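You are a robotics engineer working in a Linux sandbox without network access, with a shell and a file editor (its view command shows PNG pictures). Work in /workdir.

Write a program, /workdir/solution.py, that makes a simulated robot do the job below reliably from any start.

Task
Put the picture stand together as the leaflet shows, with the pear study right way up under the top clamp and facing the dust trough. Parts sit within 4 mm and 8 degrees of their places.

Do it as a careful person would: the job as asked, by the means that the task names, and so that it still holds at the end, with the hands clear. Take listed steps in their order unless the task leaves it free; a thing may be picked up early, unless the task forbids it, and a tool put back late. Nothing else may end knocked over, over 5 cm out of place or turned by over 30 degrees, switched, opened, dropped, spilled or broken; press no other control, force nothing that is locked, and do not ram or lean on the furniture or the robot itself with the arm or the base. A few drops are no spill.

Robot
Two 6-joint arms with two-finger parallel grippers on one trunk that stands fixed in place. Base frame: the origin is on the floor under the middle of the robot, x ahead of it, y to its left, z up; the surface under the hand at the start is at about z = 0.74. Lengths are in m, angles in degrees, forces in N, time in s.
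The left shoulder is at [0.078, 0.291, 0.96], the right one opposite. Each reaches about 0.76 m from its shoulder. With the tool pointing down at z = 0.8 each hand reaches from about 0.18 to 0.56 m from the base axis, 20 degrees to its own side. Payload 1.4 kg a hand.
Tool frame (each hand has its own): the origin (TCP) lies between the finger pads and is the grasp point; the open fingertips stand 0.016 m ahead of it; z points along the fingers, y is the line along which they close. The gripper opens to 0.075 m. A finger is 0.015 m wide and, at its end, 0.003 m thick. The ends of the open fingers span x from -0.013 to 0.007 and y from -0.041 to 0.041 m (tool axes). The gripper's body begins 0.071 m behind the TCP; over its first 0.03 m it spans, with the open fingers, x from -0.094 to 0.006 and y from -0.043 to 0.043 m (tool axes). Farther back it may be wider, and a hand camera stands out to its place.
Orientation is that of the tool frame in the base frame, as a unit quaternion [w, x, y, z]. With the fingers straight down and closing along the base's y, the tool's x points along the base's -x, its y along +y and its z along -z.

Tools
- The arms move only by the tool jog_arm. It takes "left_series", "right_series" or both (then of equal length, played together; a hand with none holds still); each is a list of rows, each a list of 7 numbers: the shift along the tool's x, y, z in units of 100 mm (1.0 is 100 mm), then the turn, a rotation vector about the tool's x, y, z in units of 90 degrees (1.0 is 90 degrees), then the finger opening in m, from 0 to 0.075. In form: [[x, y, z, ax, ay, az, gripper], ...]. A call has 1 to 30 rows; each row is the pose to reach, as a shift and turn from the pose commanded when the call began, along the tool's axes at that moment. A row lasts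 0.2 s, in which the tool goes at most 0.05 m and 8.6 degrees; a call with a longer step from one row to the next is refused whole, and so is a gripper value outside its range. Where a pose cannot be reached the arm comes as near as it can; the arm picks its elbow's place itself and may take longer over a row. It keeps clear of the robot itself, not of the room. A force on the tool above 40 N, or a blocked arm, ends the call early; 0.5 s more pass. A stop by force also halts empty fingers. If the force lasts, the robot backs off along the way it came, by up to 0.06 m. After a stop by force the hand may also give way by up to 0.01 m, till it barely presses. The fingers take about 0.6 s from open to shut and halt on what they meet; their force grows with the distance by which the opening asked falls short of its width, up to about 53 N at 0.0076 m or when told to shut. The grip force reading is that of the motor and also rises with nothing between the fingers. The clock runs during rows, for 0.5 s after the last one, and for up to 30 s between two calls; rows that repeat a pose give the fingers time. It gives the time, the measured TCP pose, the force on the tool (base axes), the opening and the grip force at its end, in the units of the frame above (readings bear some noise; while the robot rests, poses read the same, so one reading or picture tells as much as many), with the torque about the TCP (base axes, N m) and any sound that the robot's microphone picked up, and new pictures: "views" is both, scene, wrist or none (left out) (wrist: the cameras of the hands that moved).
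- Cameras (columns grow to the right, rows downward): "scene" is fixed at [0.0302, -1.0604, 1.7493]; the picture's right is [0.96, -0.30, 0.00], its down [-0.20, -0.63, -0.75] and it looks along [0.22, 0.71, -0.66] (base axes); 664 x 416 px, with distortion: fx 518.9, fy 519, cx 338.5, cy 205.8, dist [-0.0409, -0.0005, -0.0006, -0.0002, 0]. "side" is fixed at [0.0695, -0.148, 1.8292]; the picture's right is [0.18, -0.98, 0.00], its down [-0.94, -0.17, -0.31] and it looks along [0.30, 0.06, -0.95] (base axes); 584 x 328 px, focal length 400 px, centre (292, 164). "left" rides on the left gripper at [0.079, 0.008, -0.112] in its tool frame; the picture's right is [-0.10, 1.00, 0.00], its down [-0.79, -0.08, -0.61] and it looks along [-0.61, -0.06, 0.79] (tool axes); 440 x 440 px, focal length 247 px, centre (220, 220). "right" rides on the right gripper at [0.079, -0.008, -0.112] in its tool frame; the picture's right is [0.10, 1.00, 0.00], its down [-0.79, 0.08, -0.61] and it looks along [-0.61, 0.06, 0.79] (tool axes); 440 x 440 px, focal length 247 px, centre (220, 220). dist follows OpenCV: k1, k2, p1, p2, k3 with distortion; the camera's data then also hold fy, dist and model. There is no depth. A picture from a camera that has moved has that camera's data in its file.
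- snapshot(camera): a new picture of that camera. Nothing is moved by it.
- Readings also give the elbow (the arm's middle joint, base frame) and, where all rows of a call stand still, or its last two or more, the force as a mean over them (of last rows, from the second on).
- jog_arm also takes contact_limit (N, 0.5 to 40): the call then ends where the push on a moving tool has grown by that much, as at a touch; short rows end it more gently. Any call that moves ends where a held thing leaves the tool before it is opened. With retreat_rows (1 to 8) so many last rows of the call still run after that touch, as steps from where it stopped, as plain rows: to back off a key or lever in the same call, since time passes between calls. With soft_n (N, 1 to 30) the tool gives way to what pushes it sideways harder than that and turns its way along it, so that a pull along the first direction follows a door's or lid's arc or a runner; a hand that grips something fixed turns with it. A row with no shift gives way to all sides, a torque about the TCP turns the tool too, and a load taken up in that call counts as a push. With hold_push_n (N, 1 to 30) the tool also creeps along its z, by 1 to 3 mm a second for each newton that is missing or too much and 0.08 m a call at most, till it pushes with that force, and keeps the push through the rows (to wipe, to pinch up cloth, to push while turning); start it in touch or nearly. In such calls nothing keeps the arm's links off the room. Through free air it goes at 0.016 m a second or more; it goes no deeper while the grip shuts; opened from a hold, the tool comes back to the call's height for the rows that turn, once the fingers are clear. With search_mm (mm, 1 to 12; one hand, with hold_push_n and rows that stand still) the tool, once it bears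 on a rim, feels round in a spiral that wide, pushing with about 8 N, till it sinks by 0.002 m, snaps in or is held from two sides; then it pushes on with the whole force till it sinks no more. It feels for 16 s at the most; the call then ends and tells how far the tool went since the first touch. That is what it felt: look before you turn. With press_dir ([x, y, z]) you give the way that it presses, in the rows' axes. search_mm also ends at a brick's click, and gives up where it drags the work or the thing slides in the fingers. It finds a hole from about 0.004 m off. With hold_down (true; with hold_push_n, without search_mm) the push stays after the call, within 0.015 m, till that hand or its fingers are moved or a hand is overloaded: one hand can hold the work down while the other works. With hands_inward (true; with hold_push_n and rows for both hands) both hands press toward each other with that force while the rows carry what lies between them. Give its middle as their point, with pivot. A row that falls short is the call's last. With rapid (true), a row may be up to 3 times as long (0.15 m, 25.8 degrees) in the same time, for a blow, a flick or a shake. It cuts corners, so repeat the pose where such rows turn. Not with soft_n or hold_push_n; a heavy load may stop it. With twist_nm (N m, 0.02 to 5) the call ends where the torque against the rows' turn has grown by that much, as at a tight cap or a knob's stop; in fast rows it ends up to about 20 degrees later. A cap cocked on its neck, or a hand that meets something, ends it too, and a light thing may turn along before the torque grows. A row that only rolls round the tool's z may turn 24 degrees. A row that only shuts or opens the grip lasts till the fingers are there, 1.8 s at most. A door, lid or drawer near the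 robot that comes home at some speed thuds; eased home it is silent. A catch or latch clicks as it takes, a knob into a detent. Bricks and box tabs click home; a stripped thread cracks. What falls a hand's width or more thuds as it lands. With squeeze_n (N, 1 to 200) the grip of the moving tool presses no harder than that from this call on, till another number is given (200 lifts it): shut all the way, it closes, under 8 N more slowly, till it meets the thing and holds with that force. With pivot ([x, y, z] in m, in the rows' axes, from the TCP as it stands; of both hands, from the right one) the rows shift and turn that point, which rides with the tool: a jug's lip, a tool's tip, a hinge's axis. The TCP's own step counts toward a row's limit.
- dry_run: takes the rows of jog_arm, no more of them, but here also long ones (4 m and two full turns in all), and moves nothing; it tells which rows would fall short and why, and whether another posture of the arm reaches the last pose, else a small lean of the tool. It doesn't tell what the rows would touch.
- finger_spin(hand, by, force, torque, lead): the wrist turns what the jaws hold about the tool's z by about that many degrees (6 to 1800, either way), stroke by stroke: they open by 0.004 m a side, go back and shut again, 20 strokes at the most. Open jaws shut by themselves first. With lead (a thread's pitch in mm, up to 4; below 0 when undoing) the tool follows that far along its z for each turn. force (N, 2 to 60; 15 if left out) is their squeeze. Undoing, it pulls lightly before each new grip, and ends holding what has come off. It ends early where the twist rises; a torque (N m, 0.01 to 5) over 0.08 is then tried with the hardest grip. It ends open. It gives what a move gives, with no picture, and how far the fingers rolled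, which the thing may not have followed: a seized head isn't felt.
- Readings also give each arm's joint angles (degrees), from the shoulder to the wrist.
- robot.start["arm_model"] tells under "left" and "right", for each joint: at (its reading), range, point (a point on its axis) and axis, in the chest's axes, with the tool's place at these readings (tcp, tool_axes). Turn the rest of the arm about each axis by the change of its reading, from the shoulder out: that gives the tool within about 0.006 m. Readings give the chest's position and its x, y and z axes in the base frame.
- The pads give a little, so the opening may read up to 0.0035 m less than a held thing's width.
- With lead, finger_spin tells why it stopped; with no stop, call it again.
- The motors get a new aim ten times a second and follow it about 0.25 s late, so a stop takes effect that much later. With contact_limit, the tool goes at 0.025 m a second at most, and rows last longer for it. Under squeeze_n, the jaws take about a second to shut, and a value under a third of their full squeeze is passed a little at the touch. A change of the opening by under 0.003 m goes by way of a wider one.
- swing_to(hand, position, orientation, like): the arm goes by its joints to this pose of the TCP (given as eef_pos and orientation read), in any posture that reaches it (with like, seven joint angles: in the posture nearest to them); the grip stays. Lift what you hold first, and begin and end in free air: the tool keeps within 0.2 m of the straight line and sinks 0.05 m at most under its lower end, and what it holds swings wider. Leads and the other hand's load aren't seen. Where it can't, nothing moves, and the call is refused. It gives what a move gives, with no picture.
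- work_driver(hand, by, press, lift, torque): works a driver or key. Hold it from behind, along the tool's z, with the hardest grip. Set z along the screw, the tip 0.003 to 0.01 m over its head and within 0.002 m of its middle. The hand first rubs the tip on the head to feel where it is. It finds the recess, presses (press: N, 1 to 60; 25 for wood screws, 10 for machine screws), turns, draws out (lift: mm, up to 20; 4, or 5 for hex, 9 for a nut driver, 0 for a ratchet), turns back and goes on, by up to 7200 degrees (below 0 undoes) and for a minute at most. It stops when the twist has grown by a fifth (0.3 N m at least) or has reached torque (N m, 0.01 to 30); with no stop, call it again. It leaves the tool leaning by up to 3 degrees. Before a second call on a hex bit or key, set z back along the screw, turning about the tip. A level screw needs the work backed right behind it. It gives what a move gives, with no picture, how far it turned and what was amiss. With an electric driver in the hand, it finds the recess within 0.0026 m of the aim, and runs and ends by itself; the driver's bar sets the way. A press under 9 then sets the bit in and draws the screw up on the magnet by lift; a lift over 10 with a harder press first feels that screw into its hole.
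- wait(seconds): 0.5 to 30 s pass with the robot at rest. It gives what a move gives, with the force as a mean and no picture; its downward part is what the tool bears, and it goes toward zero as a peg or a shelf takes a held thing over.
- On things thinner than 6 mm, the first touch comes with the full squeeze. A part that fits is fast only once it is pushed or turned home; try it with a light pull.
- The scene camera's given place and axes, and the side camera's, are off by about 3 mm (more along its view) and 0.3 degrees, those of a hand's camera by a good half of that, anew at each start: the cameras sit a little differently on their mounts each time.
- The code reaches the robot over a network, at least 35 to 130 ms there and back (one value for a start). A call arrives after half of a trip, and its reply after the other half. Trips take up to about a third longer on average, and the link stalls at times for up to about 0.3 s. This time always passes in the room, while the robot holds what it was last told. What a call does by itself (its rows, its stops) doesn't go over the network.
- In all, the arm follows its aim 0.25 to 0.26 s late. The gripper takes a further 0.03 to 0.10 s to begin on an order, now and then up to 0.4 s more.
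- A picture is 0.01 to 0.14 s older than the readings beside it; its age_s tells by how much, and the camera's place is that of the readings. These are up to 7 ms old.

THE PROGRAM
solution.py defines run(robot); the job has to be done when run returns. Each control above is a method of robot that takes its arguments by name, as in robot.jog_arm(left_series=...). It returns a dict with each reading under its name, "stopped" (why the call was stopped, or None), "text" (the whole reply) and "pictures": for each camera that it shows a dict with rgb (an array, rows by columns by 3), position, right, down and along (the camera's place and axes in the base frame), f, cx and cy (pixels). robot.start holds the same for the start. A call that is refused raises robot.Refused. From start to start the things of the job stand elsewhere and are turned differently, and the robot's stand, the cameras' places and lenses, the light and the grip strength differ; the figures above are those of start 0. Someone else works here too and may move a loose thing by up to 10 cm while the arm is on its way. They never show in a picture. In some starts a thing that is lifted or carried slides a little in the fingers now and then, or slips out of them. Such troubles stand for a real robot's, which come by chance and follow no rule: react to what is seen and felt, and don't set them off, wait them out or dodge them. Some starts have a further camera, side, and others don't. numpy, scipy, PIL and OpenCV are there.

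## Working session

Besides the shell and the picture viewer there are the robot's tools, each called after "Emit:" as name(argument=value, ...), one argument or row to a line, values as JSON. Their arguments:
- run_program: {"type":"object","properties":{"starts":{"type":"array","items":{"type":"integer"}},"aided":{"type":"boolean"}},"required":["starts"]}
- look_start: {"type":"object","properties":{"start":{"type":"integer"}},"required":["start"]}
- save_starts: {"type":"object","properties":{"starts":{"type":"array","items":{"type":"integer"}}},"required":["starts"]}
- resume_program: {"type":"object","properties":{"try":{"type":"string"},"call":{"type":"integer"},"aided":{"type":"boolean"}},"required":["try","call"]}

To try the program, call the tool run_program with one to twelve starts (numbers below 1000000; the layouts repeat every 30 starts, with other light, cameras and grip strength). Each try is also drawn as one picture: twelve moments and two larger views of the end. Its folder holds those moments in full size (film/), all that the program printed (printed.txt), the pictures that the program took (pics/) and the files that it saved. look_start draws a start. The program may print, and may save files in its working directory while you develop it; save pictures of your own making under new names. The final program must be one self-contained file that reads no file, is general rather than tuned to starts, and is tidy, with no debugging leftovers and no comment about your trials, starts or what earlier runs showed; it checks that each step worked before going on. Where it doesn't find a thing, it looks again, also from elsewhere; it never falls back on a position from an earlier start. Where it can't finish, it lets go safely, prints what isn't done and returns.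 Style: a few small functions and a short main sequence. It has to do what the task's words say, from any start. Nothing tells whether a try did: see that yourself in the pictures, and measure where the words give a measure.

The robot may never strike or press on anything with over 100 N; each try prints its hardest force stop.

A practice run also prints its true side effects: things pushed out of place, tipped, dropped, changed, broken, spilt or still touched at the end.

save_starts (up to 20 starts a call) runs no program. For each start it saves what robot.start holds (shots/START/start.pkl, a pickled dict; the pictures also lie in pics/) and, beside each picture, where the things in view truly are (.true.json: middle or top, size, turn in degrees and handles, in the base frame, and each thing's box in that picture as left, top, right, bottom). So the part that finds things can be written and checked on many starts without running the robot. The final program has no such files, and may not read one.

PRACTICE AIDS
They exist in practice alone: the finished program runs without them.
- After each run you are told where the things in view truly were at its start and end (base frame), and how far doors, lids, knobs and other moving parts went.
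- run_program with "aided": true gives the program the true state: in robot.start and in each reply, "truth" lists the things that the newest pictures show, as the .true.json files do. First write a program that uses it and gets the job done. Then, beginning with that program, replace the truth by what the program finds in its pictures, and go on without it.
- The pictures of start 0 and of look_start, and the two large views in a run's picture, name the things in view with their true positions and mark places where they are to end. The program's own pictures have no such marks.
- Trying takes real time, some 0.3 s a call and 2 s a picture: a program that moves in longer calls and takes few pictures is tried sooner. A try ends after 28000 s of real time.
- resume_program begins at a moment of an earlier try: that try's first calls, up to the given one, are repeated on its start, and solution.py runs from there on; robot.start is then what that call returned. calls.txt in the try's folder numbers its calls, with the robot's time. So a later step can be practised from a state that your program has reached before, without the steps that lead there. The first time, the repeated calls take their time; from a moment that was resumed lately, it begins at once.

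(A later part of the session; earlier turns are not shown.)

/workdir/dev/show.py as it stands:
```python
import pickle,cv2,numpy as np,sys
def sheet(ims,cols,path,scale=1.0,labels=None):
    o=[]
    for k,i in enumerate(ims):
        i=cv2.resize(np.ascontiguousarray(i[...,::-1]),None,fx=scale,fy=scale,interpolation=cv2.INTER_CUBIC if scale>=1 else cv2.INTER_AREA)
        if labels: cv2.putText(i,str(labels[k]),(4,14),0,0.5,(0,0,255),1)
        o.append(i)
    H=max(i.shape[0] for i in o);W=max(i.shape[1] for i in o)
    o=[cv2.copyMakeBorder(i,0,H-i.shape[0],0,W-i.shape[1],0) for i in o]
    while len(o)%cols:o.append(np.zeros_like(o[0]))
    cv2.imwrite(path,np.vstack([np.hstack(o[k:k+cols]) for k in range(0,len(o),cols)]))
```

Emit:
run_program(
  starts=[100,101,102,103,104,105,106,107,108,109],
  aided=true,
)

```text
start 100: the program ran to its end; ended at 780 s after 599 calls; force stops 0; side effects: none; picture: runs/035_start100/film.png
truly, at the start (base frame, m): square upright middle [0.518, 0.06, 0.864], turned -90.0 degrees; square upright middle [0.518, -0.03, 0.864], turned -90.0 degrees; grooved ledge middle [0.295, -0.049, 0.767], turned -85.0 degrees; small pear study middle [0.493, -0.515, 0.819], turned -90.0 degrees; top clamp middle [0.413, 0.01, 0.768], turned -90.0 degrees; dust trough middle [0.372, -0.568, 0.761], turned -113.0 degrees; picture stand work board middle [0.413, -0.25, 0.76], turned -90.0 degrees; stand foot middle [0.433, -0.25, 0.779], turned -90.0 degrees
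truly, at the end (base frame, m): square upright middle [0.463, -0.164, 0.882], turned -90.0 degrees; square upright middle [0.463, -0.334, 0.882], turned -90.0 degrees; grooved ledge middle [0.454, -0.249, 0.818], turned -90.0 degrees; small pear study middle [0.441, -0.248, 0.883], turned -90.0 degrees; top clamp middle [0.454, -0.248, 0.949], turned -90.0 degrees; dust trough middle [0.394, -0.249, 0.776], turned 90.0 degrees; picture stand work board middle [0.413, -0.25, 0.76], turned -90.0 degrees; stand foot middle [0.433, -0.25, 0.779], turned -90.0 degrees

start 101: the program ran to its end; ended at 940 s after 731 calls; force stops 0; side effects: none; picture: runs/035_start101/film.png
truly, at the start (base frame, m): square upright middle [0.518, 0.11, 0.864], turned -90.0 degrees; square upright middle [0.518, 0.02, 0.864], turned -90.0 degrees; grooved ledge middle [0.322, 0.101, 0.766], turned 82.0 degrees; small pear study middle [0.493, -0.465, 0.819], turned -90.0 degrees; top clamp middle [0.443, 0.102, 0.766], turned 81.0 degrees; dust trough middle [0.346, -0.445, 0.761], turned -25.0 degrees; picture stand work board middle [0.413, -0.2, 0.76], turned -90.0 degrees; stand foot middle [0.433, -0.2, 0.779], turned -90.0 degrees
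truly, at the end (base frame, m): square upright middle [0.464, -0.114, 0.882], turned -90.0 degrees; square upright middle [0.464, -0.284, 0.882], turned -90.0 degrees; grooved ledge middle [0.454, -0.2, 0.818], turned -90.0 degrees; small pear study middle [0.441, -0.199, 0.883], turned -90.0 degrees; top clamp middle [0.455, -0.198, 0.949], turned -90.0 degrees; dust trough middle [0.394, -0.2, 0.776], turned 90.0 degrees

start 102: the program ran to its end; ended at 815 s after 607 calls; force stops 0; side effects: none; picture: runs/035_start102/film.png
truly, at the start (base frame, m): square upright middle [0.518, 0.21, 0.864], turned -90.0 degrees; square upright middle [0.518, 0.12, 0.864], turned -90.0 degrees; grooved ledge middle [0.349, 0.189, 0.767], turned -91.0 degrees; small pear study middle [0.493, -0.365, 0.819], turned -90.0 degrees; top clamp middle [0.413, 0.16, 0.768], turned -90.0 degrees; dust trough middle [0.309, -0.358, 0.761], turned -172.0 degrees; picture stand work board middle [0.413, -0.1, 0.76], turned -90.0 degrees; stand foot middle [0.433, -0.1, 0.779], turned -90.0 degrees
truly, at the end (base frame, m): square upright middle [0.461, -0.014, 0.882], turned -90.0 degrees; square upright middle [0.461, -0.184, 0.882], turned -90.0 degrees; grooved ledge middle [0.452, -0.1, 0.818], turned -90.0 degrees; small pear study middle [0.439, -0.099, 0.883], turned -90.0 degrees; top clamp middle [0.451, -0.097, 0.949], turned -90.0 degrees; dust trough middle [0.393, -0.1, 0.776], turned -90.0 degrees

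start 103: the program ran to its end; ended at 1177 s after 1004 calls; force stops 0; side effects: none; picture: runs/035_start103/film.png
truly, at the start (base frame, m): square upright middle [0.568, 0.11, 0.864], turned -90.0 degrees; square upright middle [0.568, 0.02, 0.864], turned -90.0 degrees; grooved ledge middle [0.348, 0.1, 0.766], turned 103.0 degrees; small pear study middle [0.543, -0.465, 0.819], turned -90.0 degrees; top clamp middle [0.463, 0.06, 0.768], turned -90.0 degrees; dust trough middle [0.298, -0.411, 0.758], turned -97.0 degrees; stand foot middle [0.483, -0.2, 0.779], turned -90.0 degrees; picture stand work board middle [0.463, -0.2, 0.76], turned -90.0 degrees
truly, at the end (base frame, m): square upright middle [0.513, -0.114, 0.882], turned -90.0 degrees; square upright middle [0.513, -0.284, 0.882], turned -90.0 degrees; grooved ledge middle [0.504, -0.199, 0.818], turned -90.0 degrees; small pear study middle [0.49, -0.198, 0.883], turned -90.0 degrees; top clamp middle [0.504, -0.199, 0.949], turned -90.0 degrees; dust trough middle [0.445, -0.198, 0.776], turned 90.0 degrees
Looking again: the ledge does not go in.
Looking again: the ledge does not go in.

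start 104: the program ran to its end; ended at 908 s after 684 calls; force stops 0; side effects: none; picture: runs/035_start104/film.png
truly, at the start (base frame, m): square upright middle [0.518, 0.16, 0.864], turned -90.0 degrees; square upright middle [0.518, 0.07, 0.864], turned -90.0 degrees; grooved ledge middle [0.313, 0.11, 0.768], turned -90.0 degrees; small pear study middle [0.493, -0.415, 0.819], turned -90.0 degrees; top clamp middle [0.413, 0.11, 0.768], turned -90.0 degrees; dust trough middle [0.281, -0.268, 0.761], turned -93.0 degrees; stand foot middle [0.433, -0.15, 0.779], turned -90.0 degrees; picture stand work board middle [0.413, -0.15, 0.76], turned -90.0 degrees
truly, at the end (base frame, m): square upright middle [0.463, -0.064, 0.882], turned -90.0 degrees; square upright middle [0.463, -0.234, 0.882], turned -90.0 degrees; grooved ledge middle [0.453, -0.15, 0.818], turned -90.0 degrees; small pear study middle [0.44, -0.149, 0.883], turned -90.0 degrees; top clamp middle [0.454, -0.149, 0.949], turned -90.0 degrees; dust trough middle [0.395, -0.15, 0.776], turned -89.0 degrees

start 105: the program ran to its end; ended at 1155 s after 879 calls; force stops 0; side effects: none; picture: runs/035_start105/film.png
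truly, at the start (base frame, m): square upright middle [0.568, 0.06, 0.864], turned -90.0 degrees; square upright middle [0.568, -0.03, 0.864], turned -90.0 degrees; grooved ledge middle [0.363, 0.01, 0.768], turned -90.0 degrees; small pear study middle [0.543, -0.515, 0.819], turned -90.0 degrees; top clamp middle [0.463, 0.01, 0.768], turned -90.0 degrees; dust trough middle [0.385, -0.484, 0.761], turned -46.0 degrees; stand foot middle [0.483, -0.25, 0.779], turned -90.0 degrees; picture stand work board middle [0.463, -0.25, 0.76], turned -90.0 degrees
truly, at the end (base frame, m): square upright middle [0.514, -0.164, 0.882], turned -90.0 degrees; square upright middle [0.514, -0.334, 0.882], turned -90.0 degrees; grooved ledge middle [0.504, -0.25, 0.818], turned -90.0 degrees; small pear study middle [0.491, -0.249, 0.883], turned -90.0 degrees; top clamp middle [0.505, -0.248, 0.949], turned -90.0 degrees; dust trough middle [0.444, -0.249, 0.776], turned -90.0 degrees
Looking again: the dust trough is not where it should be.

start 106: the program ran to its end; ended at 1654 s after 1098 calls; force stops 0; side effects: none; picture: runs/035_start106/film.png
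truly, at the start (base frame, m): square upright middle [0.518, 0.26, 0.864], turned -90.0 degrees; square upright middle [0.518, 0.17, 0.864], turned -90.0 degrees; grooved ledge middle [0.258, -0.029, 0.759], turned -82.0 degrees; small pear study middle [0.493, -0.315, 0.819], turned -90.0 degrees; top clamp middle [0.413, 0.21, 0.768], turned -90.0 degrees; dust trough middle [0.306, -0.33, 0.761], turned 75.0 degrees; stand foot middle [0.433, -0.05, 0.779], turned -90.0 degrees; picture stand work board middle [0.413, -0.05, 0.76], turned -90.0 degrees
truly, at the end (base frame, m): square upright middle [0.462, 0.035, 0.882], turned -90.0 degrees; square upright middle [0.462, -0.135, 0.882], turned -90.0 degrees; grooved ledge middle [0.454, -0.05, 0.819], turned -90.0 degrees; small pear study middle [0.43, -0.05, 0.882], turned -90.0 degrees; top clamp middle [0.454, -0.051, 0.91], turned -90.0 degrees; dust trough middle [0.394, -0.051, 0.776], turned -90.0 degrees; leaflet middle [0.684, -0.14, 0.873], turned -89.0 degrees; stand foot middle [0.433, -0.05, 0.779], turned -90.0 degrees; picture stand work board middle [0.413, -0.05, 0.76], turned -90.0 degrees
Looking again: the top clamp is not to be seen.
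Looking again: the top clamp is not where it should be.
Looking again: the top clamp is not where it should be.
Looking again: the top clamp is not where it should be.
Looking again: the top clamp is not where it should be.
CRASH    assert STATE["troubles"] < 5, "too many troubles"
           ^^^^^^^^^^^^^^^^^^^^^
AssertionError: too many troubles

start 107: the program ran to its end; ended at 982 s after 832 calls; force stops 0; side effects: none; picture: runs/035_start107/film.png
truly, at the start (base frame, m): square upright middle [0.568, 0.21, 0.864], turned -90.0 degrees; square upright middle [0.568, 0.12, 0.864], turned -90.0 degrees; grooved ledge middle [0.334, 0.118, 0.766], turned -69.0 degrees; small pear study middle [0.543, -0.365, 0.819], turned -90.0 degrees; top clamp middle [0.463, 0.16, 0.768], turned -90.0 degrees; dust trough middle [0.401, -0.442, 0.761], turned 147.0 degrees; stand foot middle [0.483, -0.1, 0.779], turned -90.0 degrees; picture stand work board middle [0.463, -0.1, 0.76], turned -90.0 degrees
truly, at the end (base frame, m): square upright middle [0.515, -0.015, 0.882], turned -91.0 degrees; square upright middle [0.513, -0.185, 0.882], turned -91.0 degrees; grooved ledge middle [0.505, -0.101, 0.818], turned -91.0 degrees; small pear study middle [0.492, -0.1, 0.883], turned -91.0 degrees; top clamp middle [0.505, -0.1, 0.949], turned -91.0 degrees; dust trough middle [0.446, -0.099, 0.776], turned -91.0 degrees
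Looking again: the pear study does not go in.

start 108: the program ran to its end; ended at 837 s after 614 calls; force stops 0; side effects: none; picture: runs/035_start108/film.png
truly, at the start (base frame, m): square upright middle [0.518, 0.16, 0.864], turned -90.0 degrees; square upright middle [0.518, 0.07, 0.864], turned -90.0 degrees; grooved ledge middle [0.279, 0.025, 0.767], turned 96.0 degrees; small pear study middle [0.493, -0.415, 0.819], turned -90.0 degrees; top clamp middle [0.413, 0.11, 0.768], turned -90.0 degrees; dust trough middle [0.313, -0.34, 0.761], turned -88.0 degrees; stand foot middle [0.433, -0.15, 0.779], turned -90.0 degrees; picture stand work board middle [0.413, -0.15, 0.76], turned -90.0 degrees
truly, at the end (base frame, m): square upright middle [0.463, -0.065, 0.882], turned -90.0 degrees; square upright middle [0.463, -0.235, 0.882], turned -90.0 degrees; grooved ledge middle [0.453, -0.149, 0.818], turned -90.0 degrees; small pear study middle [0.441, -0.149, 0.883], turned -90.0 degrees; top clamp middle [0.454, -0.149, 0.949], turned -90.0 degrees; dust trough middle [0.394, -0.149, 0.776], turned 90.0 degrees
Looking again: something keeps the fingers off the top clamp.
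Giving up: the top clamp is not where it should be.

start 109: the program ran to its end; ended at 820 s after 641 calls; force stops 0; side effects: none; picture: runs/035_start109/film.png
truly, at the start (base frame, m): square upright middle [0.518, 0.11, 0.864], turned -90.0 degrees; square upright middle [0.518, 0.02, 0.864], turned -90.0 degrees; grooved ledge middle [0.285, 0.1, 0.766], turned 87.0 degrees; small pear study middle [0.493, -0.465, 0.819], turned -90.0 degrees; top clamp middle [0.413, 0.06, 0.768], turned -90.0 degrees; dust trough middle [0.317, -0.536, 0.761], turned -30.0 degrees; stand foot middle [0.433, -0.2, 0.779], turned -90.0 degrees; picture stand work board middle [0.413, -0.2, 0.76], turned -90.0 degrees
truly, at the end (base frame, m): square upright middle [0.464, -0.114, 0.882], turned -90.0 degrees; square upright middle [0.464, -0.284, 0.882], turned -90.0 degrees; grooved ledge middle [0.454, -0.2, 0.818], turned -90.0 degrees; small pear study middle [0.441, -0.2, 0.883], turned -90.0 degrees; top clamp middle [0.455, -0.197, 0.949], turned -90.0 degrees; dust trough middle [0.395, -0.2, 0.776], turned 90.0 degrees
```

```bash
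cd /workdir; grep -n "pear\|TROUBLE" runs/035_start106/log.txt | cut -c1-150 | head -30; cat dev/l
```

```text
224:[375 504s] ========= pear study state 375 real 902
229:[394 540s] look 32 ['left', 'right'] ('pear study', [0.77, 0.71])
230:[394 540s] presence pear study 0.64
236:[407 549s] look 33 ['left', 'right'] ('pear study', [0.74, 0.75])
239:[407 549s] presence pear study 0.68
240:[407 549s] ========= pear study state 407 real 948
245:[418 569s] look 34 ['left', 'right'] ('pear study', [0.78, 0.63])
248:[418 569s] presence pear study 0.61
254:[429 576s] look 35 ['left', 'right'] ('pear study', [0.76, 0.73])
257:[429 576s] presence pear study 0.63
266:[440 590s] look 36 ['left', 'right'] ('pear study', [0.67, 0.65])
269:[440 590s] presence pear study 0.6
275:[453 602s] look 37 ['left', 'right'] ('pear study', [0.7, 0.74])
461:[816 1195s] TROUBLE the top clamp is not to be seen
493:[899 1351s] TROUBLE the top clamp is not where it should be
527:[986 1495s] TROUBLE the top clamp is not where it should be
548:[1043 1577s] TROUBLE the top clamp is not where it should be
569:[1098 1654s] TROUBLE the top clamp is not where it should be
#!/bin/bash
# l RUN from [to] : log without orient lines
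awk -v a="$2" -v b="${3:-99999}" '{n=substr($1,2)+0; if(n>=a&&n<=b)print}' /workdir/runs/$1/log.txt | grep -vE "${X:-orient|match|before look}" | cut -c1-${W:-150}
```

View /workdir/runs/035_start106/film.png

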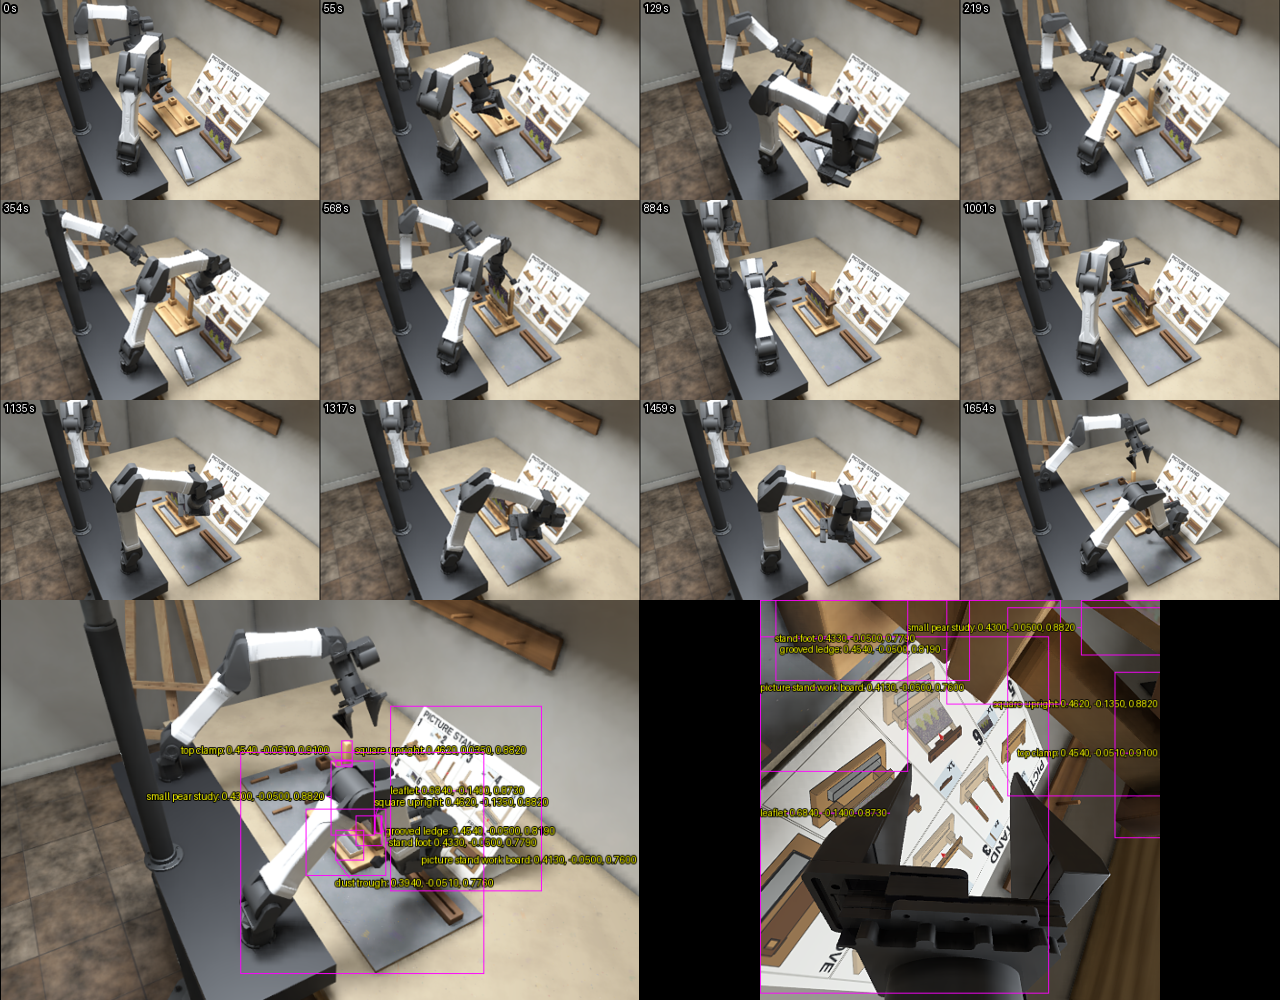

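```bash
cd /workdir && W=170 dev/l 035_start106 407 600 | grep -v "^.*look [0-9]" | head -90
```

```text
[407 549s] in hand [-2.2  2.2  1.6  0.1  0.4  0.2] 0.0044
[407 549s] picture 988 0.4 -0.79
[407 549s] presence pear study 0.68
[407 549s] ========= pear study state 407 real 948
[407 549s] placing cost 3.1062
[418 569s] in hand [-2.0  2.4  2.2  0.1  0.1  0.1] 0.0044
[418 569s] picture 985 0.38 -0.79
[418 569s] presence pear study 0.61
[418 569s] presence foot 0.72
[429 576s] in hand [-2.1  2.4  2.3  0.2  0.4  0.1] 0.0044
[429 576s] picture 975 0.38 -0.79
[429 576s] presence pear study 0.63
[429 576s] presence foot 0.7
[429 576s] after look [-4.4 -2.3  8.8 -4.4 -2.3  7.3] lean [ 0.00  0.00 -0.00]
[433 579s] touch [-5.7 -0.7  0.3 -5.8 -0.7  0.1]
[435 585s] swept [-0.3  1.9 -2.8 -2.2  1.9 -2.5]
[437 589s] righted [-0.5  1.2 -9.4 -1.2  1.2 -9.1]
[440 590s] in hand [-2.2  2.0 -0.1  0.1 -0.5  0.3] 0.0044
[440 590s] picture 970 0.39 -0.77
[440 590s] presence pear study 0.6
[440 590s] seen [-0.6  2.6 -8.5 -0.4  2.6 -5.0] [ 1.1  0.2 -0.1]
[442 592s] down [-0.1  2.0 -7.7 -0.5  2.0 -5.7] wanted -8
[453 602s] seated 1 0.83 [-0.2  0.4 -1.1  0.1  0.2 -0.1] foot [19.9 -0.2 -1.6 -0.1 -0.1  0.1]
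[453 602s] ========= top clamp state 453 real 1047
[453 602s] approach 2.4 left pad[0, 0, 7] z[0.0, -0.71, -0.71] x[-0.0, 0.71, -0.71] lean 0
[472 638s] presence top clamp 0.66
[478 642s] grasp error [-1.0  0.6 -0.7 -0.2 -0.1  0.4]
[480 644s] closed 0.0496 [-0.5  1.3 -0.8 -0.5 -0.1  0.5]
[487 649s] in hand [ 1.9 -1.3 -0.1 -0.0  0.2 -0.3] 0.0496
[487 649s] facing 35
[487 649s] presence top clamp 0.57
[487 649s] ========= top clamp state 487 real 1102
[487 649s] placing cost 1.9404
[500 676s] in hand [ 7.8 -1.9  1.5 -0.1  0.3 -0.0] 0.0494
[500 676s] facing 35
[500 676s] presence top clamp 0.52
[500 676s] presence foot 0.78
[509 681s] in hand [ 7.4 -0.6  3.5  0.3  0.1  0.2] 0.0494
[509 681s] facing 34
[509 681s] presence top clamp 0.57
[509 681s] presence foot 0.77
[509 681s] after look [-2.9 -2.1 10.2 -1.5 -2.1  9.5] lean [ 0.7 -0.4  0.0]
[513 684s] touch [-1.9 -2.3  0.3 -1.3 -2.3 -0.1]
[515 690s] swept [  2.3   4.6 -12.9   0.9   4.6  -7.9]
[517 693s] righted [  1.4   5.0 -29.6   0.1   5.0 -25.4]
[520 694s] in hand [ 7.0 -1.1  4.4  0.1 -0.1  0.1] 0.0494
[520 694s] facing 20
[520 694s] presence top clamp 0.67
[520 694s] seen [  0.8   3.6 -28.9  -0.7   3.6 -25.3] [1.2 0.3 0.5]
[522 697s] down [ -0.0   1.3 -27.3  -0.6   1.3 -29.7] wanted -42
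[529 706s] gathered [ -4.2  -0.3 -28.5  -3.1  -0.3 -30.1]
[531 707s] down [ -1.2  -0.6 -27.4  -1.6  -0.7 -30.5] wanted -42
[538 716s] gathered [ -2.6  -0.3 -28.1  -1.5  -0.3 -29.6]
[540 718s] down [  0.4  -0.4 -27.3  -0.3  -0.4 -30.4] wanted -42
[547 726s] gathered [ -2.7  -1.0 -27.9  -1.2  -1.0 -30.2]
[549 728s] down [  0.4  -0.6 -27.1   0.1  -0.6 -30.6] wanted -42
[556 737s] gathered [ -3.1  -1.6 -28.0  -1.4  -1.6 -30.6]
[567 746s] seated 0 0.64 [ 2.0 -3.2  9.5 -0.1  7.0  0.2] foot [21.1  0.2 -1.2  0.1 -0.7  0.2]
[567 746s] ========= top clamp state 567 real 1254
[567 746s] approach 2.6 right pad[0, 0, 7] z[-0.0, 0.71, -0.71] x[0.0, -0.71, -0.71] lean 0
[584 778s] presence top clamp 0.59
[590 783s] grasp error [-0.2 -0.2 -0.9  0.1 -0.1  0.2]
[592 784s] closed 0.0496 [ 0.9 -1.5  0.3  0.5  0.0 -0.0]
[594 785s] ========= top clamp state 594 real 1282
[594 785s] placing cost 1.9233
[596 787s] down [  0.2  -1.3 -36.8   0.5  -1.3 -33.9] wanted -42
```

```bash
cd /workdir && W=170 dev/l 035_start106 594 700 | head -30; grep -E "look [0-9]+" runs/035_start106/log.txt | awk '{print $1, $4}' | tr '\n' ' '; cat dev/v.py
```

```text
[594 785s] ========= top clamp state 594 real 1282
[594 785s] placing cost 1.9233
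[596 787s] down [  0.2  -1.3 -36.8   0.5  -1.3 -33.9] wanted -42
[601 789s] look 49 ['left', 'right'] ('top clamp', [0.72, 0.4])
[603 796s] gathered [ -1.5  -0.1 -36.7  -1.7  -0.1 -35.4]
[605 797s] down [ -1.0   0.2 -36.1  -1.1   0.1 -34.3] wanted -42
[610 799s] look 50 ['left', 'right'] ('top clamp', [0.73, 0.49])
[612 806s] gathered [ -1.8   0.1 -36.4  -1.6   0.1 -35.9]
[614 807s] down [ -1.4   0.2 -36.1  -1.2   0.1 -34.1] wanted -42
[619 809s] look 51 ['left', 'right'] ('top clamp', [0.73, 0.21])
[621 816s] gathered [ -1.2   0.5 -37.0  -1.0   0.5 -36.1]
[623 817s] down [ -0.7  -0.2 -37.0  -0.3  -0.2 -35.4] wanted -42
[632 822s] look 52 ['left', 'right'] ('top clamp', [0.29, 0.36])
[632 822s] seated 0 0.47 [-2.7 -1.6 -6.2 -1.2  2.3  0.1] foot [20.6  0.4 -1.7  0.6 -0.3  0.2]
[632 822s] ========= top clamp state 632 real 1338
[646 849s] look 53 ['left'] None
[650 852s] look 54 ['left'] None
[662 876s] look 55 ['right'] None
[666 883s] look 56 ['right'] None
[668 884s] look 57 ['scene'] None
[668 884s] identify top clamp [('', 73, 0.62), 21] [565.5 -43.1 758.2  -3.3  56.2  -3.4]
[678 925s] look 58 ['left'] None
[682 929s] look 59 ['left'] None
[690 942s] look 60 ['right'] None
[694 947s] look 61 ['right'] None
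[696 949s] look 62 ['scene'] None
[696 949s] presence [('foot', 0.65)]
[696 949s] identify top clamp [('', -15, 0.38), -1] [ 536.3 -156.1  765.8   -4.1  -25.0   -1.5]
[696 949s] look 63 ['left', 'left', 'right', 'right', 'scene'] None
[14 1 [18 2 [30 3 [34 4 [36 5 [36 6 [53 7 [70 8 [81 9 [92 10 [109 11 [126 12 [145 13 [158 14 [169 15 [180 16 [197 17 [200 18 [213 19 [228 20 [243 21 [254 22 [261 23 [272 24 [291 25 [308 26 [323 27 [338 28 [345 29 [362 30 [375 31 [394 32 [407 33 [418 34 [429 35 [440 36 [453 37 [472 38 [487 39 [500 40 [509 41 [520 42 [527 43 [536 44 [545 45 [554 46 [567 47 [584 48 [601 49 [610 50 [619 51 [632 52 [646 53 [650 54 [662 55 [666 56 [668 57 [678 58 [682 59 [690 60 [694 61 [696 62 [696 63 [706 64 [710 65 [722 66 [726 67 [728 68 [740 69 [744 70 [754 71 [758 72 [760 73 [760 74 [770 75 [774 76 [784 77 [788 78 [790 79 [798 80 [802 81 [810 82 [814 83 [816 84 [816 85 [838 86 [842 87 [850 88 [852 89 [854 90 [862 91 [868 92 [878 93 [882 94 [884 95 [884 96 [899 97 [923 98 [927 99 [937 100 [941 101 [943 102 [943 103 [951 104 [955 105 [965 106 [969 107 [971 108 [971 109 [986 110 [1012 111 [1016 112 [1024 113 [1028 114 [1030 115 [1030 116 [1043 117 [1065 118 [1069 119 [1077 120 [1081 121 [1083 122 [1083 123 [1098 124 """v.py RUN n [n...] [RUN n ...]: contact sheet of looks"""
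import sys,cv2,numpy as np,os
ims=[]
for a in sys.argv[1:]:
    if '_' in a: run=a
    else: ims.append(cv2.imread(f'/workdir/runs/{run}/look{int(a):03d}.jpg'))
W=max(i.shape[1] for i in ims);rows=[];row=[]
W=max(W,1760)
if len(ims)>3 and W==1760:W*=2
for i in ims:
    if sum(r.shape[1] for r in row)+i.shape[1]>W:rows.append(row);row=[]
    row.append(i)
rows.append(row)
pad=lambda i,h,w:cv2.copyMakeBorder(i,0,h-i.shape[0],0,w-i.shape[1],0)
rows=[np.hstack([pad(i,max(j.shape[0] for j in r),i.shape[1]) for i in r]) for r in rows]
im=np.vstack([pad(r,r.shape[0],W)[:int(r.shape[0]*.8)] for r in rows]);k=min(1,int(os.environ.get('S',1500))/W,1300/im.shape[0])
cv2.imwrite('/workdir/pics/a.png',cv2.resize(im,None,fx=k,fy=k,interpolation=cv2.INTER_AREA))
```

```bash
cd /workdir && S=1760 ./py dev/v.py 37 41 43
```

```text
Traceback (most recent call last):
  File "/workdir/dev/v.py", line 6, in <module>
    else: ims.append(cv2.imread(f'/workdir/runs/{run}/look{int(a):03d}.jpg'))
                                                 ^^^
NameError: name 'run' is not defined
```

View /workdir/pics/a.png

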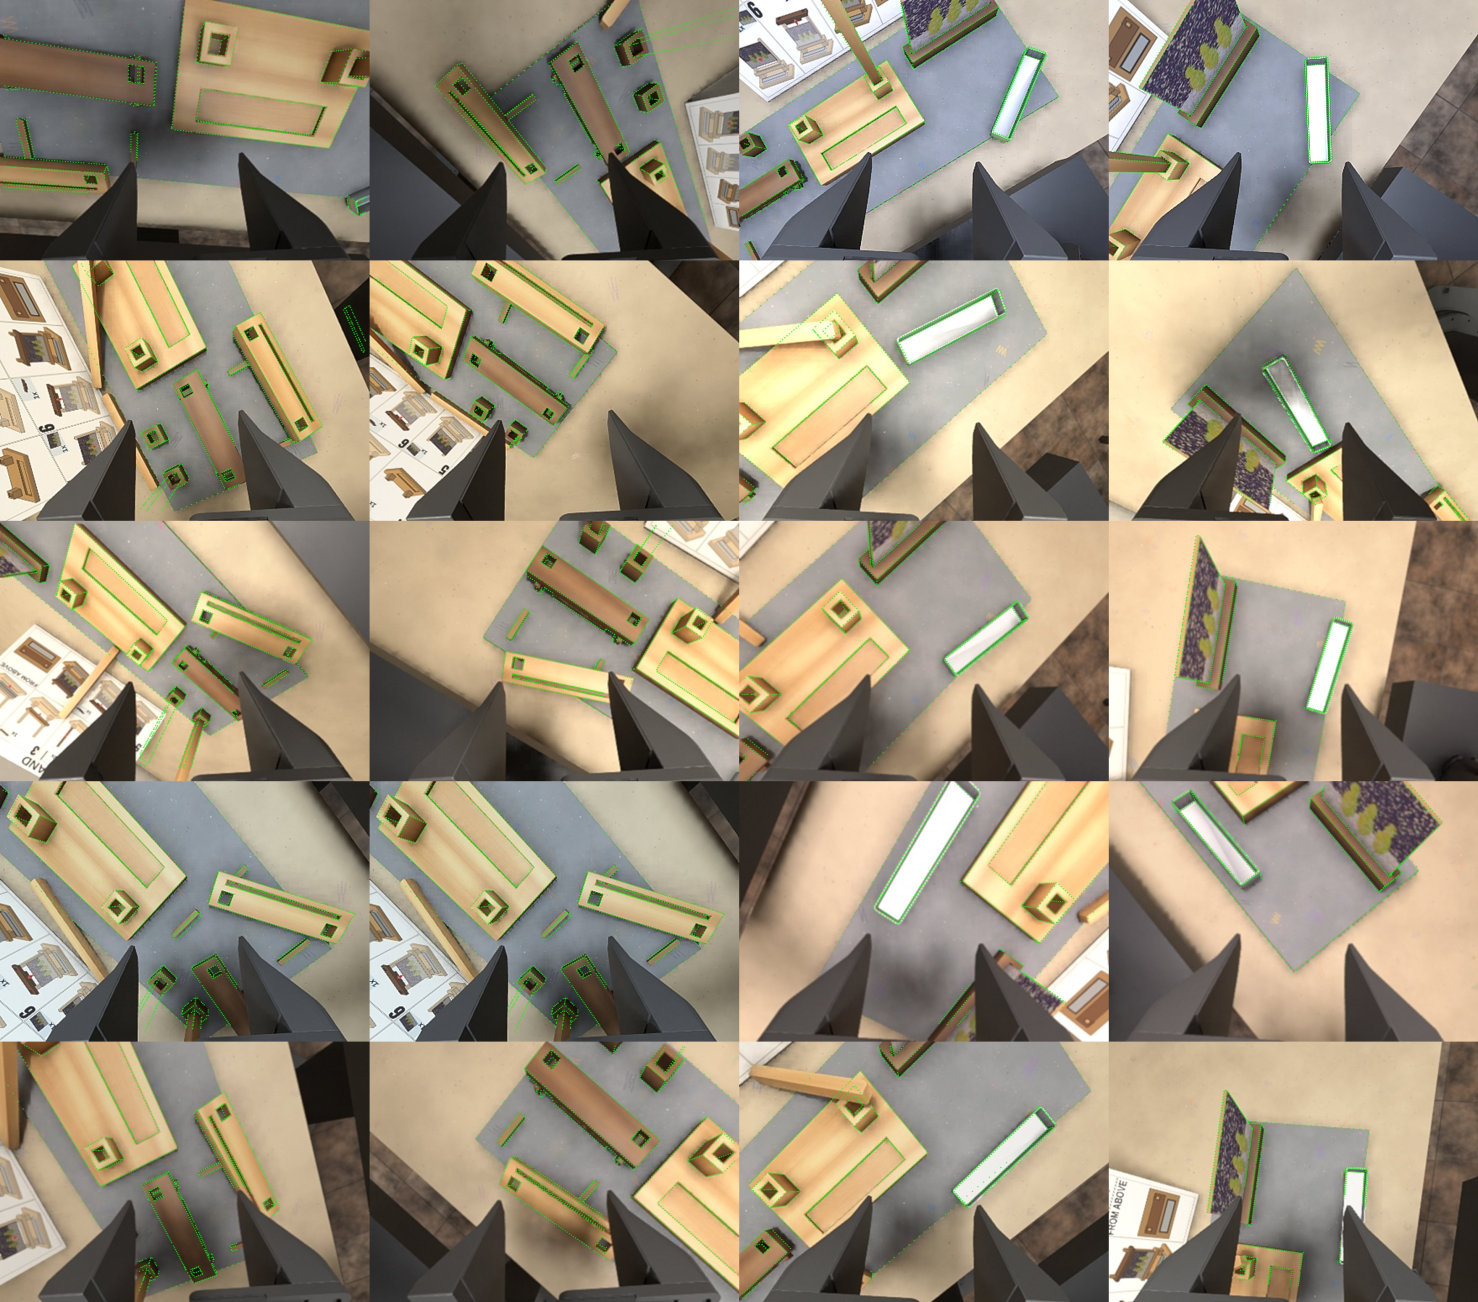

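```bash
cd /workdir && S=1760 ./py dev/v.py 035_start106 37 41 43 && cat dev/hooks.py | head -60
```

```text
# ================================================================ development hooks
import pickle, time, traceback, os, sys, types
from copy import deepcopy
np.set_printoptions(precision=1, suppress=True, linewidth=220, floatmode="fixed")
STATE = dict(n=0, calls=0, clock=0.0, pics=[], t0=time.time(), cpu0=time.process_time())


def log(*a):
    def f(x):
        if isinstance(x, np.ndarray) and x.size and np.abs(x).max() <= 1 and x.dtype.kind == "f" and (np.round(x, 2) == x).all():
            return np.array2string(x, precision=2)
        return round(float(x), 4) if isinstance(x, (float, np.floating)) else x
    print(f"[{STATE['calls']} {STATE['clock']:.0f}s]", *map(f, a), flush=True, file=STATE.setdefault("file", None) or STATE.__setitem__("file", open("log.txt", "w")) or STATE["file"])


def describe(g):
    return 'pad%s z%s x%s' % (((g @ slide(Z, PAD))[:3, 3] * 1000).round().astype(int).tolist(), g[:3, 2].round(2).tolist(), g[:3, 0].round(2).tolist())


def overlay(view, things, subject=None, scale=2):
    im = cv2.resize(view.rgb.clip(0, 255).astype(np.uint8), None, fx=scale, fy=scale, interpolation=cv2.INTER_CUBIC)
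    for t in things:
        P, _ = view.outline(t, things)
        for u in view.eye.pixels(apply(inv(view.eye.camera), P)):
            cv2.circle(im, (((u + .5) * scale - .5) * 16).round().astype(int).tolist(), 12, (255, 0, 0) if t is subject else (0, 255, 0), -1, cv2.LINE_AA, 4)
    return im


def freeze(w):
    plain = lambda o: {k: deepcopy(v) for k, v in o.__dict__.items() if k not in ("robot", "shape", "parent", "grasps", "pair")}
    nodes = w.arms + [w.scene, w.board, w.foot] + w.parts
    return {n.name: (plain(n), getattr(getattr(n, "parent", None), "name", None)) for n in nodes}


def thaw(w, state, keys=None):
    nodes = {n.name: n for n in w.arms + [w.scene, w.board, w.foot] + w.parts}
    for name, (d, parent) in state.items():
        if isinstance(nodes[name], Thing):
            nodes[name].local, nodes[name].parent, nodes[name].grasp = d["local"], nodes.get(parent), d.get("grasp")
            nodes[name].lost_at = d.get("lost_at")
        else:
            nodes[name].__dict__.update(deepcopy(d))


def keep(w, views, subject=None):
    STATE["n"] += 1
    ims = [overlay(v, w.things, subject) for v in views]
    H = max(i.shape[0] for i in ims)
    im = np.hstack([cv2.copyMakeBorder(i, 0, H - i.shape[0], 0, 0, 0) for i in ims])
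    cv2.imwrite(f"look{STATE['n']:03d}.jpg", im[..., ::-1], [cv2.IMWRITE_JPEG_QUALITY, 85])
    pics = [(v.eye.name, cv2.imencode(".png", v.rgb.clip(0, 255).round().astype(np.uint8))[1]) for v in views]
    pickle.dump(dict(before=STATE.get("before"), after=freeze(w), pics=pics, subject=subject and subject.name), open(f"look{STATE['n']:03d}.pkl", "wb"))
    log("look", STATE["n"], [v.eye.name for v in views], subject and subject.local is not None and (subject.name, [round(float(support([v], w.things, [subject])), 2) for v in views]))


class Logged:
    def __init__(self, robot):
        self.robot, self.start = robot, pickle.loads(RESUME[2]) if RESUME else robot.start
```

View /workdir/pics/a.png

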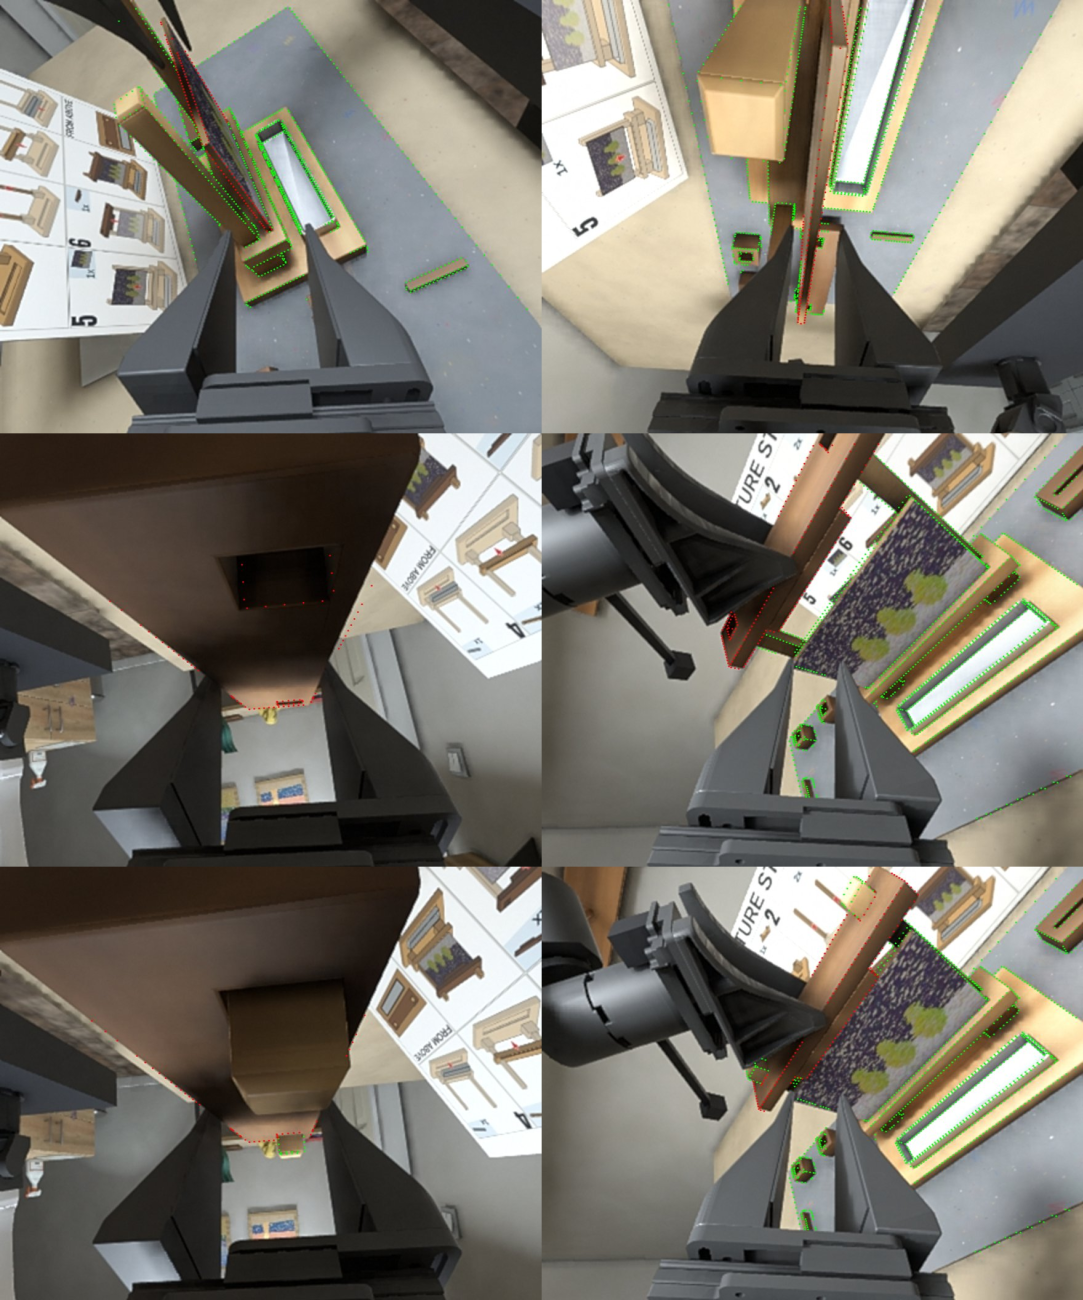

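```bash
cd /workdir && sed -n 60,140p dev/hooks.py; ls dev; cat dev/shapes.py | head -40; sed -n 1,30p dev/t55.py
```

```text
        self.robot, self.start = robot, pickle.loads(RESUME[2]) if RESUME else robot.start
        self.Refused = robot.Refused

    def __getattr__(self, name):
        def call(**kw):
            r = getattr(self.robot, name)(**kw)
            STATE["calls"] += 1
            STATE["clock"] = r.get("clock", STATE["clock"])
            if name in ("jog_arm", "wait"): STATE["reply"] = r
            if r.get("stopped"):
                log("STOPPED", r["stopped"])
            for line in r["text"].splitlines():
                if not line.startswith(("left_", "right_", "clock", "chest", "truth", "left joints allow", "right joints allow", "stopped in")) and name not in ("snapshot", "dry_run"):
                    log("SOUND  ", line[:300])
            return r
        return call


_send = Arm.send
def send(self, aims, **o):
    try:
        _send(self, aims, **o)
    finally:
        r = STATE["reply"]
        STATE.setdefault("moves", []).append((STATE["calls"], self.name, self.solve(self.aim)[0], self.q.copy(), np.r_[r[self.name + "_ft_force"], r[self.name + "_wrist_torque"]], self.opening))
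Arm.send = send

_photograph = Watcher.photograph
def photograph(self, eyes):
    views = _photograph(self, eyes)
    STATE["before"] = freeze(self)
    return views
Watcher.photograph = photograph

_fit = Fitter.fit
def fit(self, part):
    if self.parts.index(part) <= LAST:
        return _fit(self, part)
Fitter.fit = fit

_step = Fitter.step
def step(self, part):
    log("=========", part.name, "state", STATE["calls"], "real", int(time.time() - STATE["t0"]))
    pickle.dump((STATE["calls"], freeze(self)), open(f"state{STATE['calls']}.pkl", "wb"))
    return _step(self, part)
Fitter.step = step

_recover = Fitter.recover
def recover(self, part):
    STATE["troubles"] = STATE.get("troubles", 0) + 1
    pickle.dump((STATE["calls"], freeze(self)), open(f"state{STATE['calls']}.pkl", "wb"))
    assert STATE["troubles"] < 5, "too many troubles"
    try:
        return _recover(self, part)
    except Trouble as e:
        log("TROUBLE in recover", e); raise
Fitter.recover = recover

_survey = Watcher.survey
def survey(self):
    if not RESUME:
        return _survey(self)
    STATE["calls"], state = pickle.loads(RESUME[0])
    thaw(self, state)
Watcher.survey = survey

_run = run
def run(robot):
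    try:
        _run(Logged(robot))
    except Exception:
        log(traceback.format_exc()[-1500:]); print('CRASH', traceback.format_exc()[-120:])
    log("end rss", __import__("resource").getrusage(0).ru_maxrss // 1000, "cpu", time.process_time() - STATE["cpu0"], "real", time.time() - STATE["t0"])
    pickle.dump(STATE.get("moves"), open("moves.pkl", "wb"))
cams.pkl
ed.py
fall
hooks.py
kin.py
l
lib.py
mov.py
q
s
shapes.py
show.py
sim.py
simall
t1.py
t10.py
t11.py
t12.py
t13.py
t14.py
t15.py
t16.py
t17.py
t18.py
t19.py
t2.py
t20.py
t21.py
t22.py
t23.py
t24.py
t25.py
t26.py
t27.py
t28.py
t29.py
t3.py
t30.py
t31.py
t32.py
t33.py
t34.py
t35.py
t36.py
t37.py
t4.py
t40.py
t41.py
t42.py
t43.py
t44.py
t45.py
t46.py
t47.py
t48.py
t49.py
t5.py
t50.py
t51.py
t52.py
t53.py
t54.py
t55.py
t56.py
t57.py
t58.py
t59.py
t6.py
t7.py
t8.py
t9.py
v.py
vis.py
x1.py
x2.py
x3.py
x4.py
x_drag.py
x_drop.py
SH=dict(
 board=Shape([box(-150,150,-380,380,-10,0),post(105,220,35.6,0,30),post(105,310,35.6,0,30),box(60,100,-365,-165,0,22)]+[box(-130,-70,y-4.5,y+4.5,0,8) for y in (180,340)]+[box(-30,30,y-4.5,y+4.5,0,18) for y in (180,340)],
    [post(105,220,20.4,4,30),post(105,310,20.4,4,30),box(76.5,83.5,-357,-173,4,26)]),
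 foot=Shape([box(-75,75,-125,125,0,22),post(30,-85,35,22,58),post(30,85,35,22,58)],[post(30,-85,18.8,0,58),post(30,85,18.8,0,58),box(-59.3,-16.7,-91.2,91.2,16,22)]),
 upright=Shape([post(0,0,18,-110,110)]), picture=Shape([box(-2.5,2.5,-90,90,-65,65)]),
 ledge=Shape([box(-25,25,-108,108,-10,10)],[post(9,-85,19,-10,10),post(9,85,19,-10,10),box(-16,-10,-91.2,91.2,2,10)]),
 clamp=Shape([box(-25,25,-108,108,0,14),box(-25,-17,-50,50,-14,0)],[post(9,-85,19,-10,14),post(9,85,19,-10,14)]),
 trough=Shape([box(-20,20,-90,90,-11,11)],[box(-18.5,18.5,-88.5,88.5,-9.5,11)]))
"""t55.py PATTERN [mod rem]: rerun identify on saved overviews"""
src=open('dev/t54.py').read();exec(src[:src.index("if __name__")])
OUT=[]
def log(*a):
    if a[0]=='identify':OUT.append(a)
for c,(run,n,k,ids) in enumerate(overviews(sys.argv[1])):
    if not ids or len(sys.argv)>2 and c%int(sys.argv[2])!=int(sys.argv[3]):continue
    w=Fitter(shot(int(run.split('start')[1])%30));V=[]
    for j in range(n-k,n):V+=load(w,run,j,frozen=True)[0]
    nodes={t.name:t for t in w.parts+[w.foot]}
    doubted=[t for t in nodes.values() if t.local is None or t.name in [i[0] for i in ids]];s=f'{run[1:3]}{run[9:]}:{n}';t0=time.time()
    while doubted:
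        OUT.clear();f=w.identify(V,doubted,n>7);o=OUT[0];old=[i for i in ids if i[0]==o[1]];p=twist(o[3]*spread(1,1))
        d=apart(old[0][3],p) if old else (9,0)
        same=d[0]<.008 and (d[1]<12 or d[1]>168 and 'trough' in o[1] or 'upright' in o[1])
        s+=f" | {o[1][-5:]} {o[2][0][1]} {o[2][0][2]}"+('' if f else ' REJ')+('' if same or not f else f' NEW{o[3].round().astype(int).tolist()}')
        if not f:break
        doubted.remove(f)
    print(s,'%ds'%(time.time()-t0),flush=True)
```

```bash
cd /workdir && cat dev/lib.py; grep -c gathered runs/0{22,24,29,35}_*/log.txt | grep -v ":0"
```

```text
import sys,pickle,json,glob,time,os;sys.path.insert(0,'/workdir/dev')
from show import sheet
for f in sorted(glob.glob('/workdir/src/p*.py')):exec(compile(open(f).read(),f,'exec'))
np.set_printoptions(precision=2,suppress=True,linewidth=200)
class R: pass
def shot(s):
    r=R();r.start=pickle.load(open(f'/workdir/shots/{s}/start.pkl','rb'));r.truth={t['name']:t for t in json.load(open(f'/workdir/shots/{s}/pics/000_side.true.json'))['things']};return r
def log(*a):print(*a)
def overlay(view,things,scale=2,shown=None):
    im=cv2.resize(view.rgb.clip(0,255).astype(np.uint8),None,fx=scale,fy=scale,interpolation=cv2.INTER_CUBIC)
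    for t in shown or things:
        P,_=view.outline(t,things)
        for u in view.eye.pixels(apply(inv(view.eye.camera),P)):
            cv2.circle(im,(((u+.5)*scale-.5)*16).round().astype(int).tolist(),12,(255,0,0) if t.held else (0,255,0),-1,cv2.LINE_AA,4)
    return im
def describe(g):
    return 'pad%s z%s x%s'%(((g@slide(Z,PAD))[:3,3]*1000).round().astype(int).tolist(),g[:3,2].round(2).tolist(),g[:3,0].round(2).tolist())
from copy import deepcopy
def thaw(w, state):
    nodes = {n.name: n for n in w.arms + [w.scene, w.board, w.foot] + w.parts}
    for name, (d, parent) in state.items():
        if isinstance(nodes[name], Thing): nodes[name].local, nodes[name].parent, nodes[name].grasp = d["local"], nodes.get(parent), d.get("grasp")
        else: nodes[name].__dict__.update(deepcopy(d))
    return nodes
def keep(*a):pass
def load(w,run,n,when='after',frozen=False):
    d=pickle.load(open(f'/workdir/runs/{run}/look{n:03d}.pkl','rb'));nodes=thaw(w,d[when])
    vs=[View(nodes[e],w.arms,dict(rgb=cv2.imdecode(p,1))) for e,p in d['pics']]
    if frozen:
        for v in vs:v.eye=copy(v.eye)
    return vs,nodes.get(d['subject'])
runs/035_start105/log.txt:1
runs/035_start106/log.txt:7
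```

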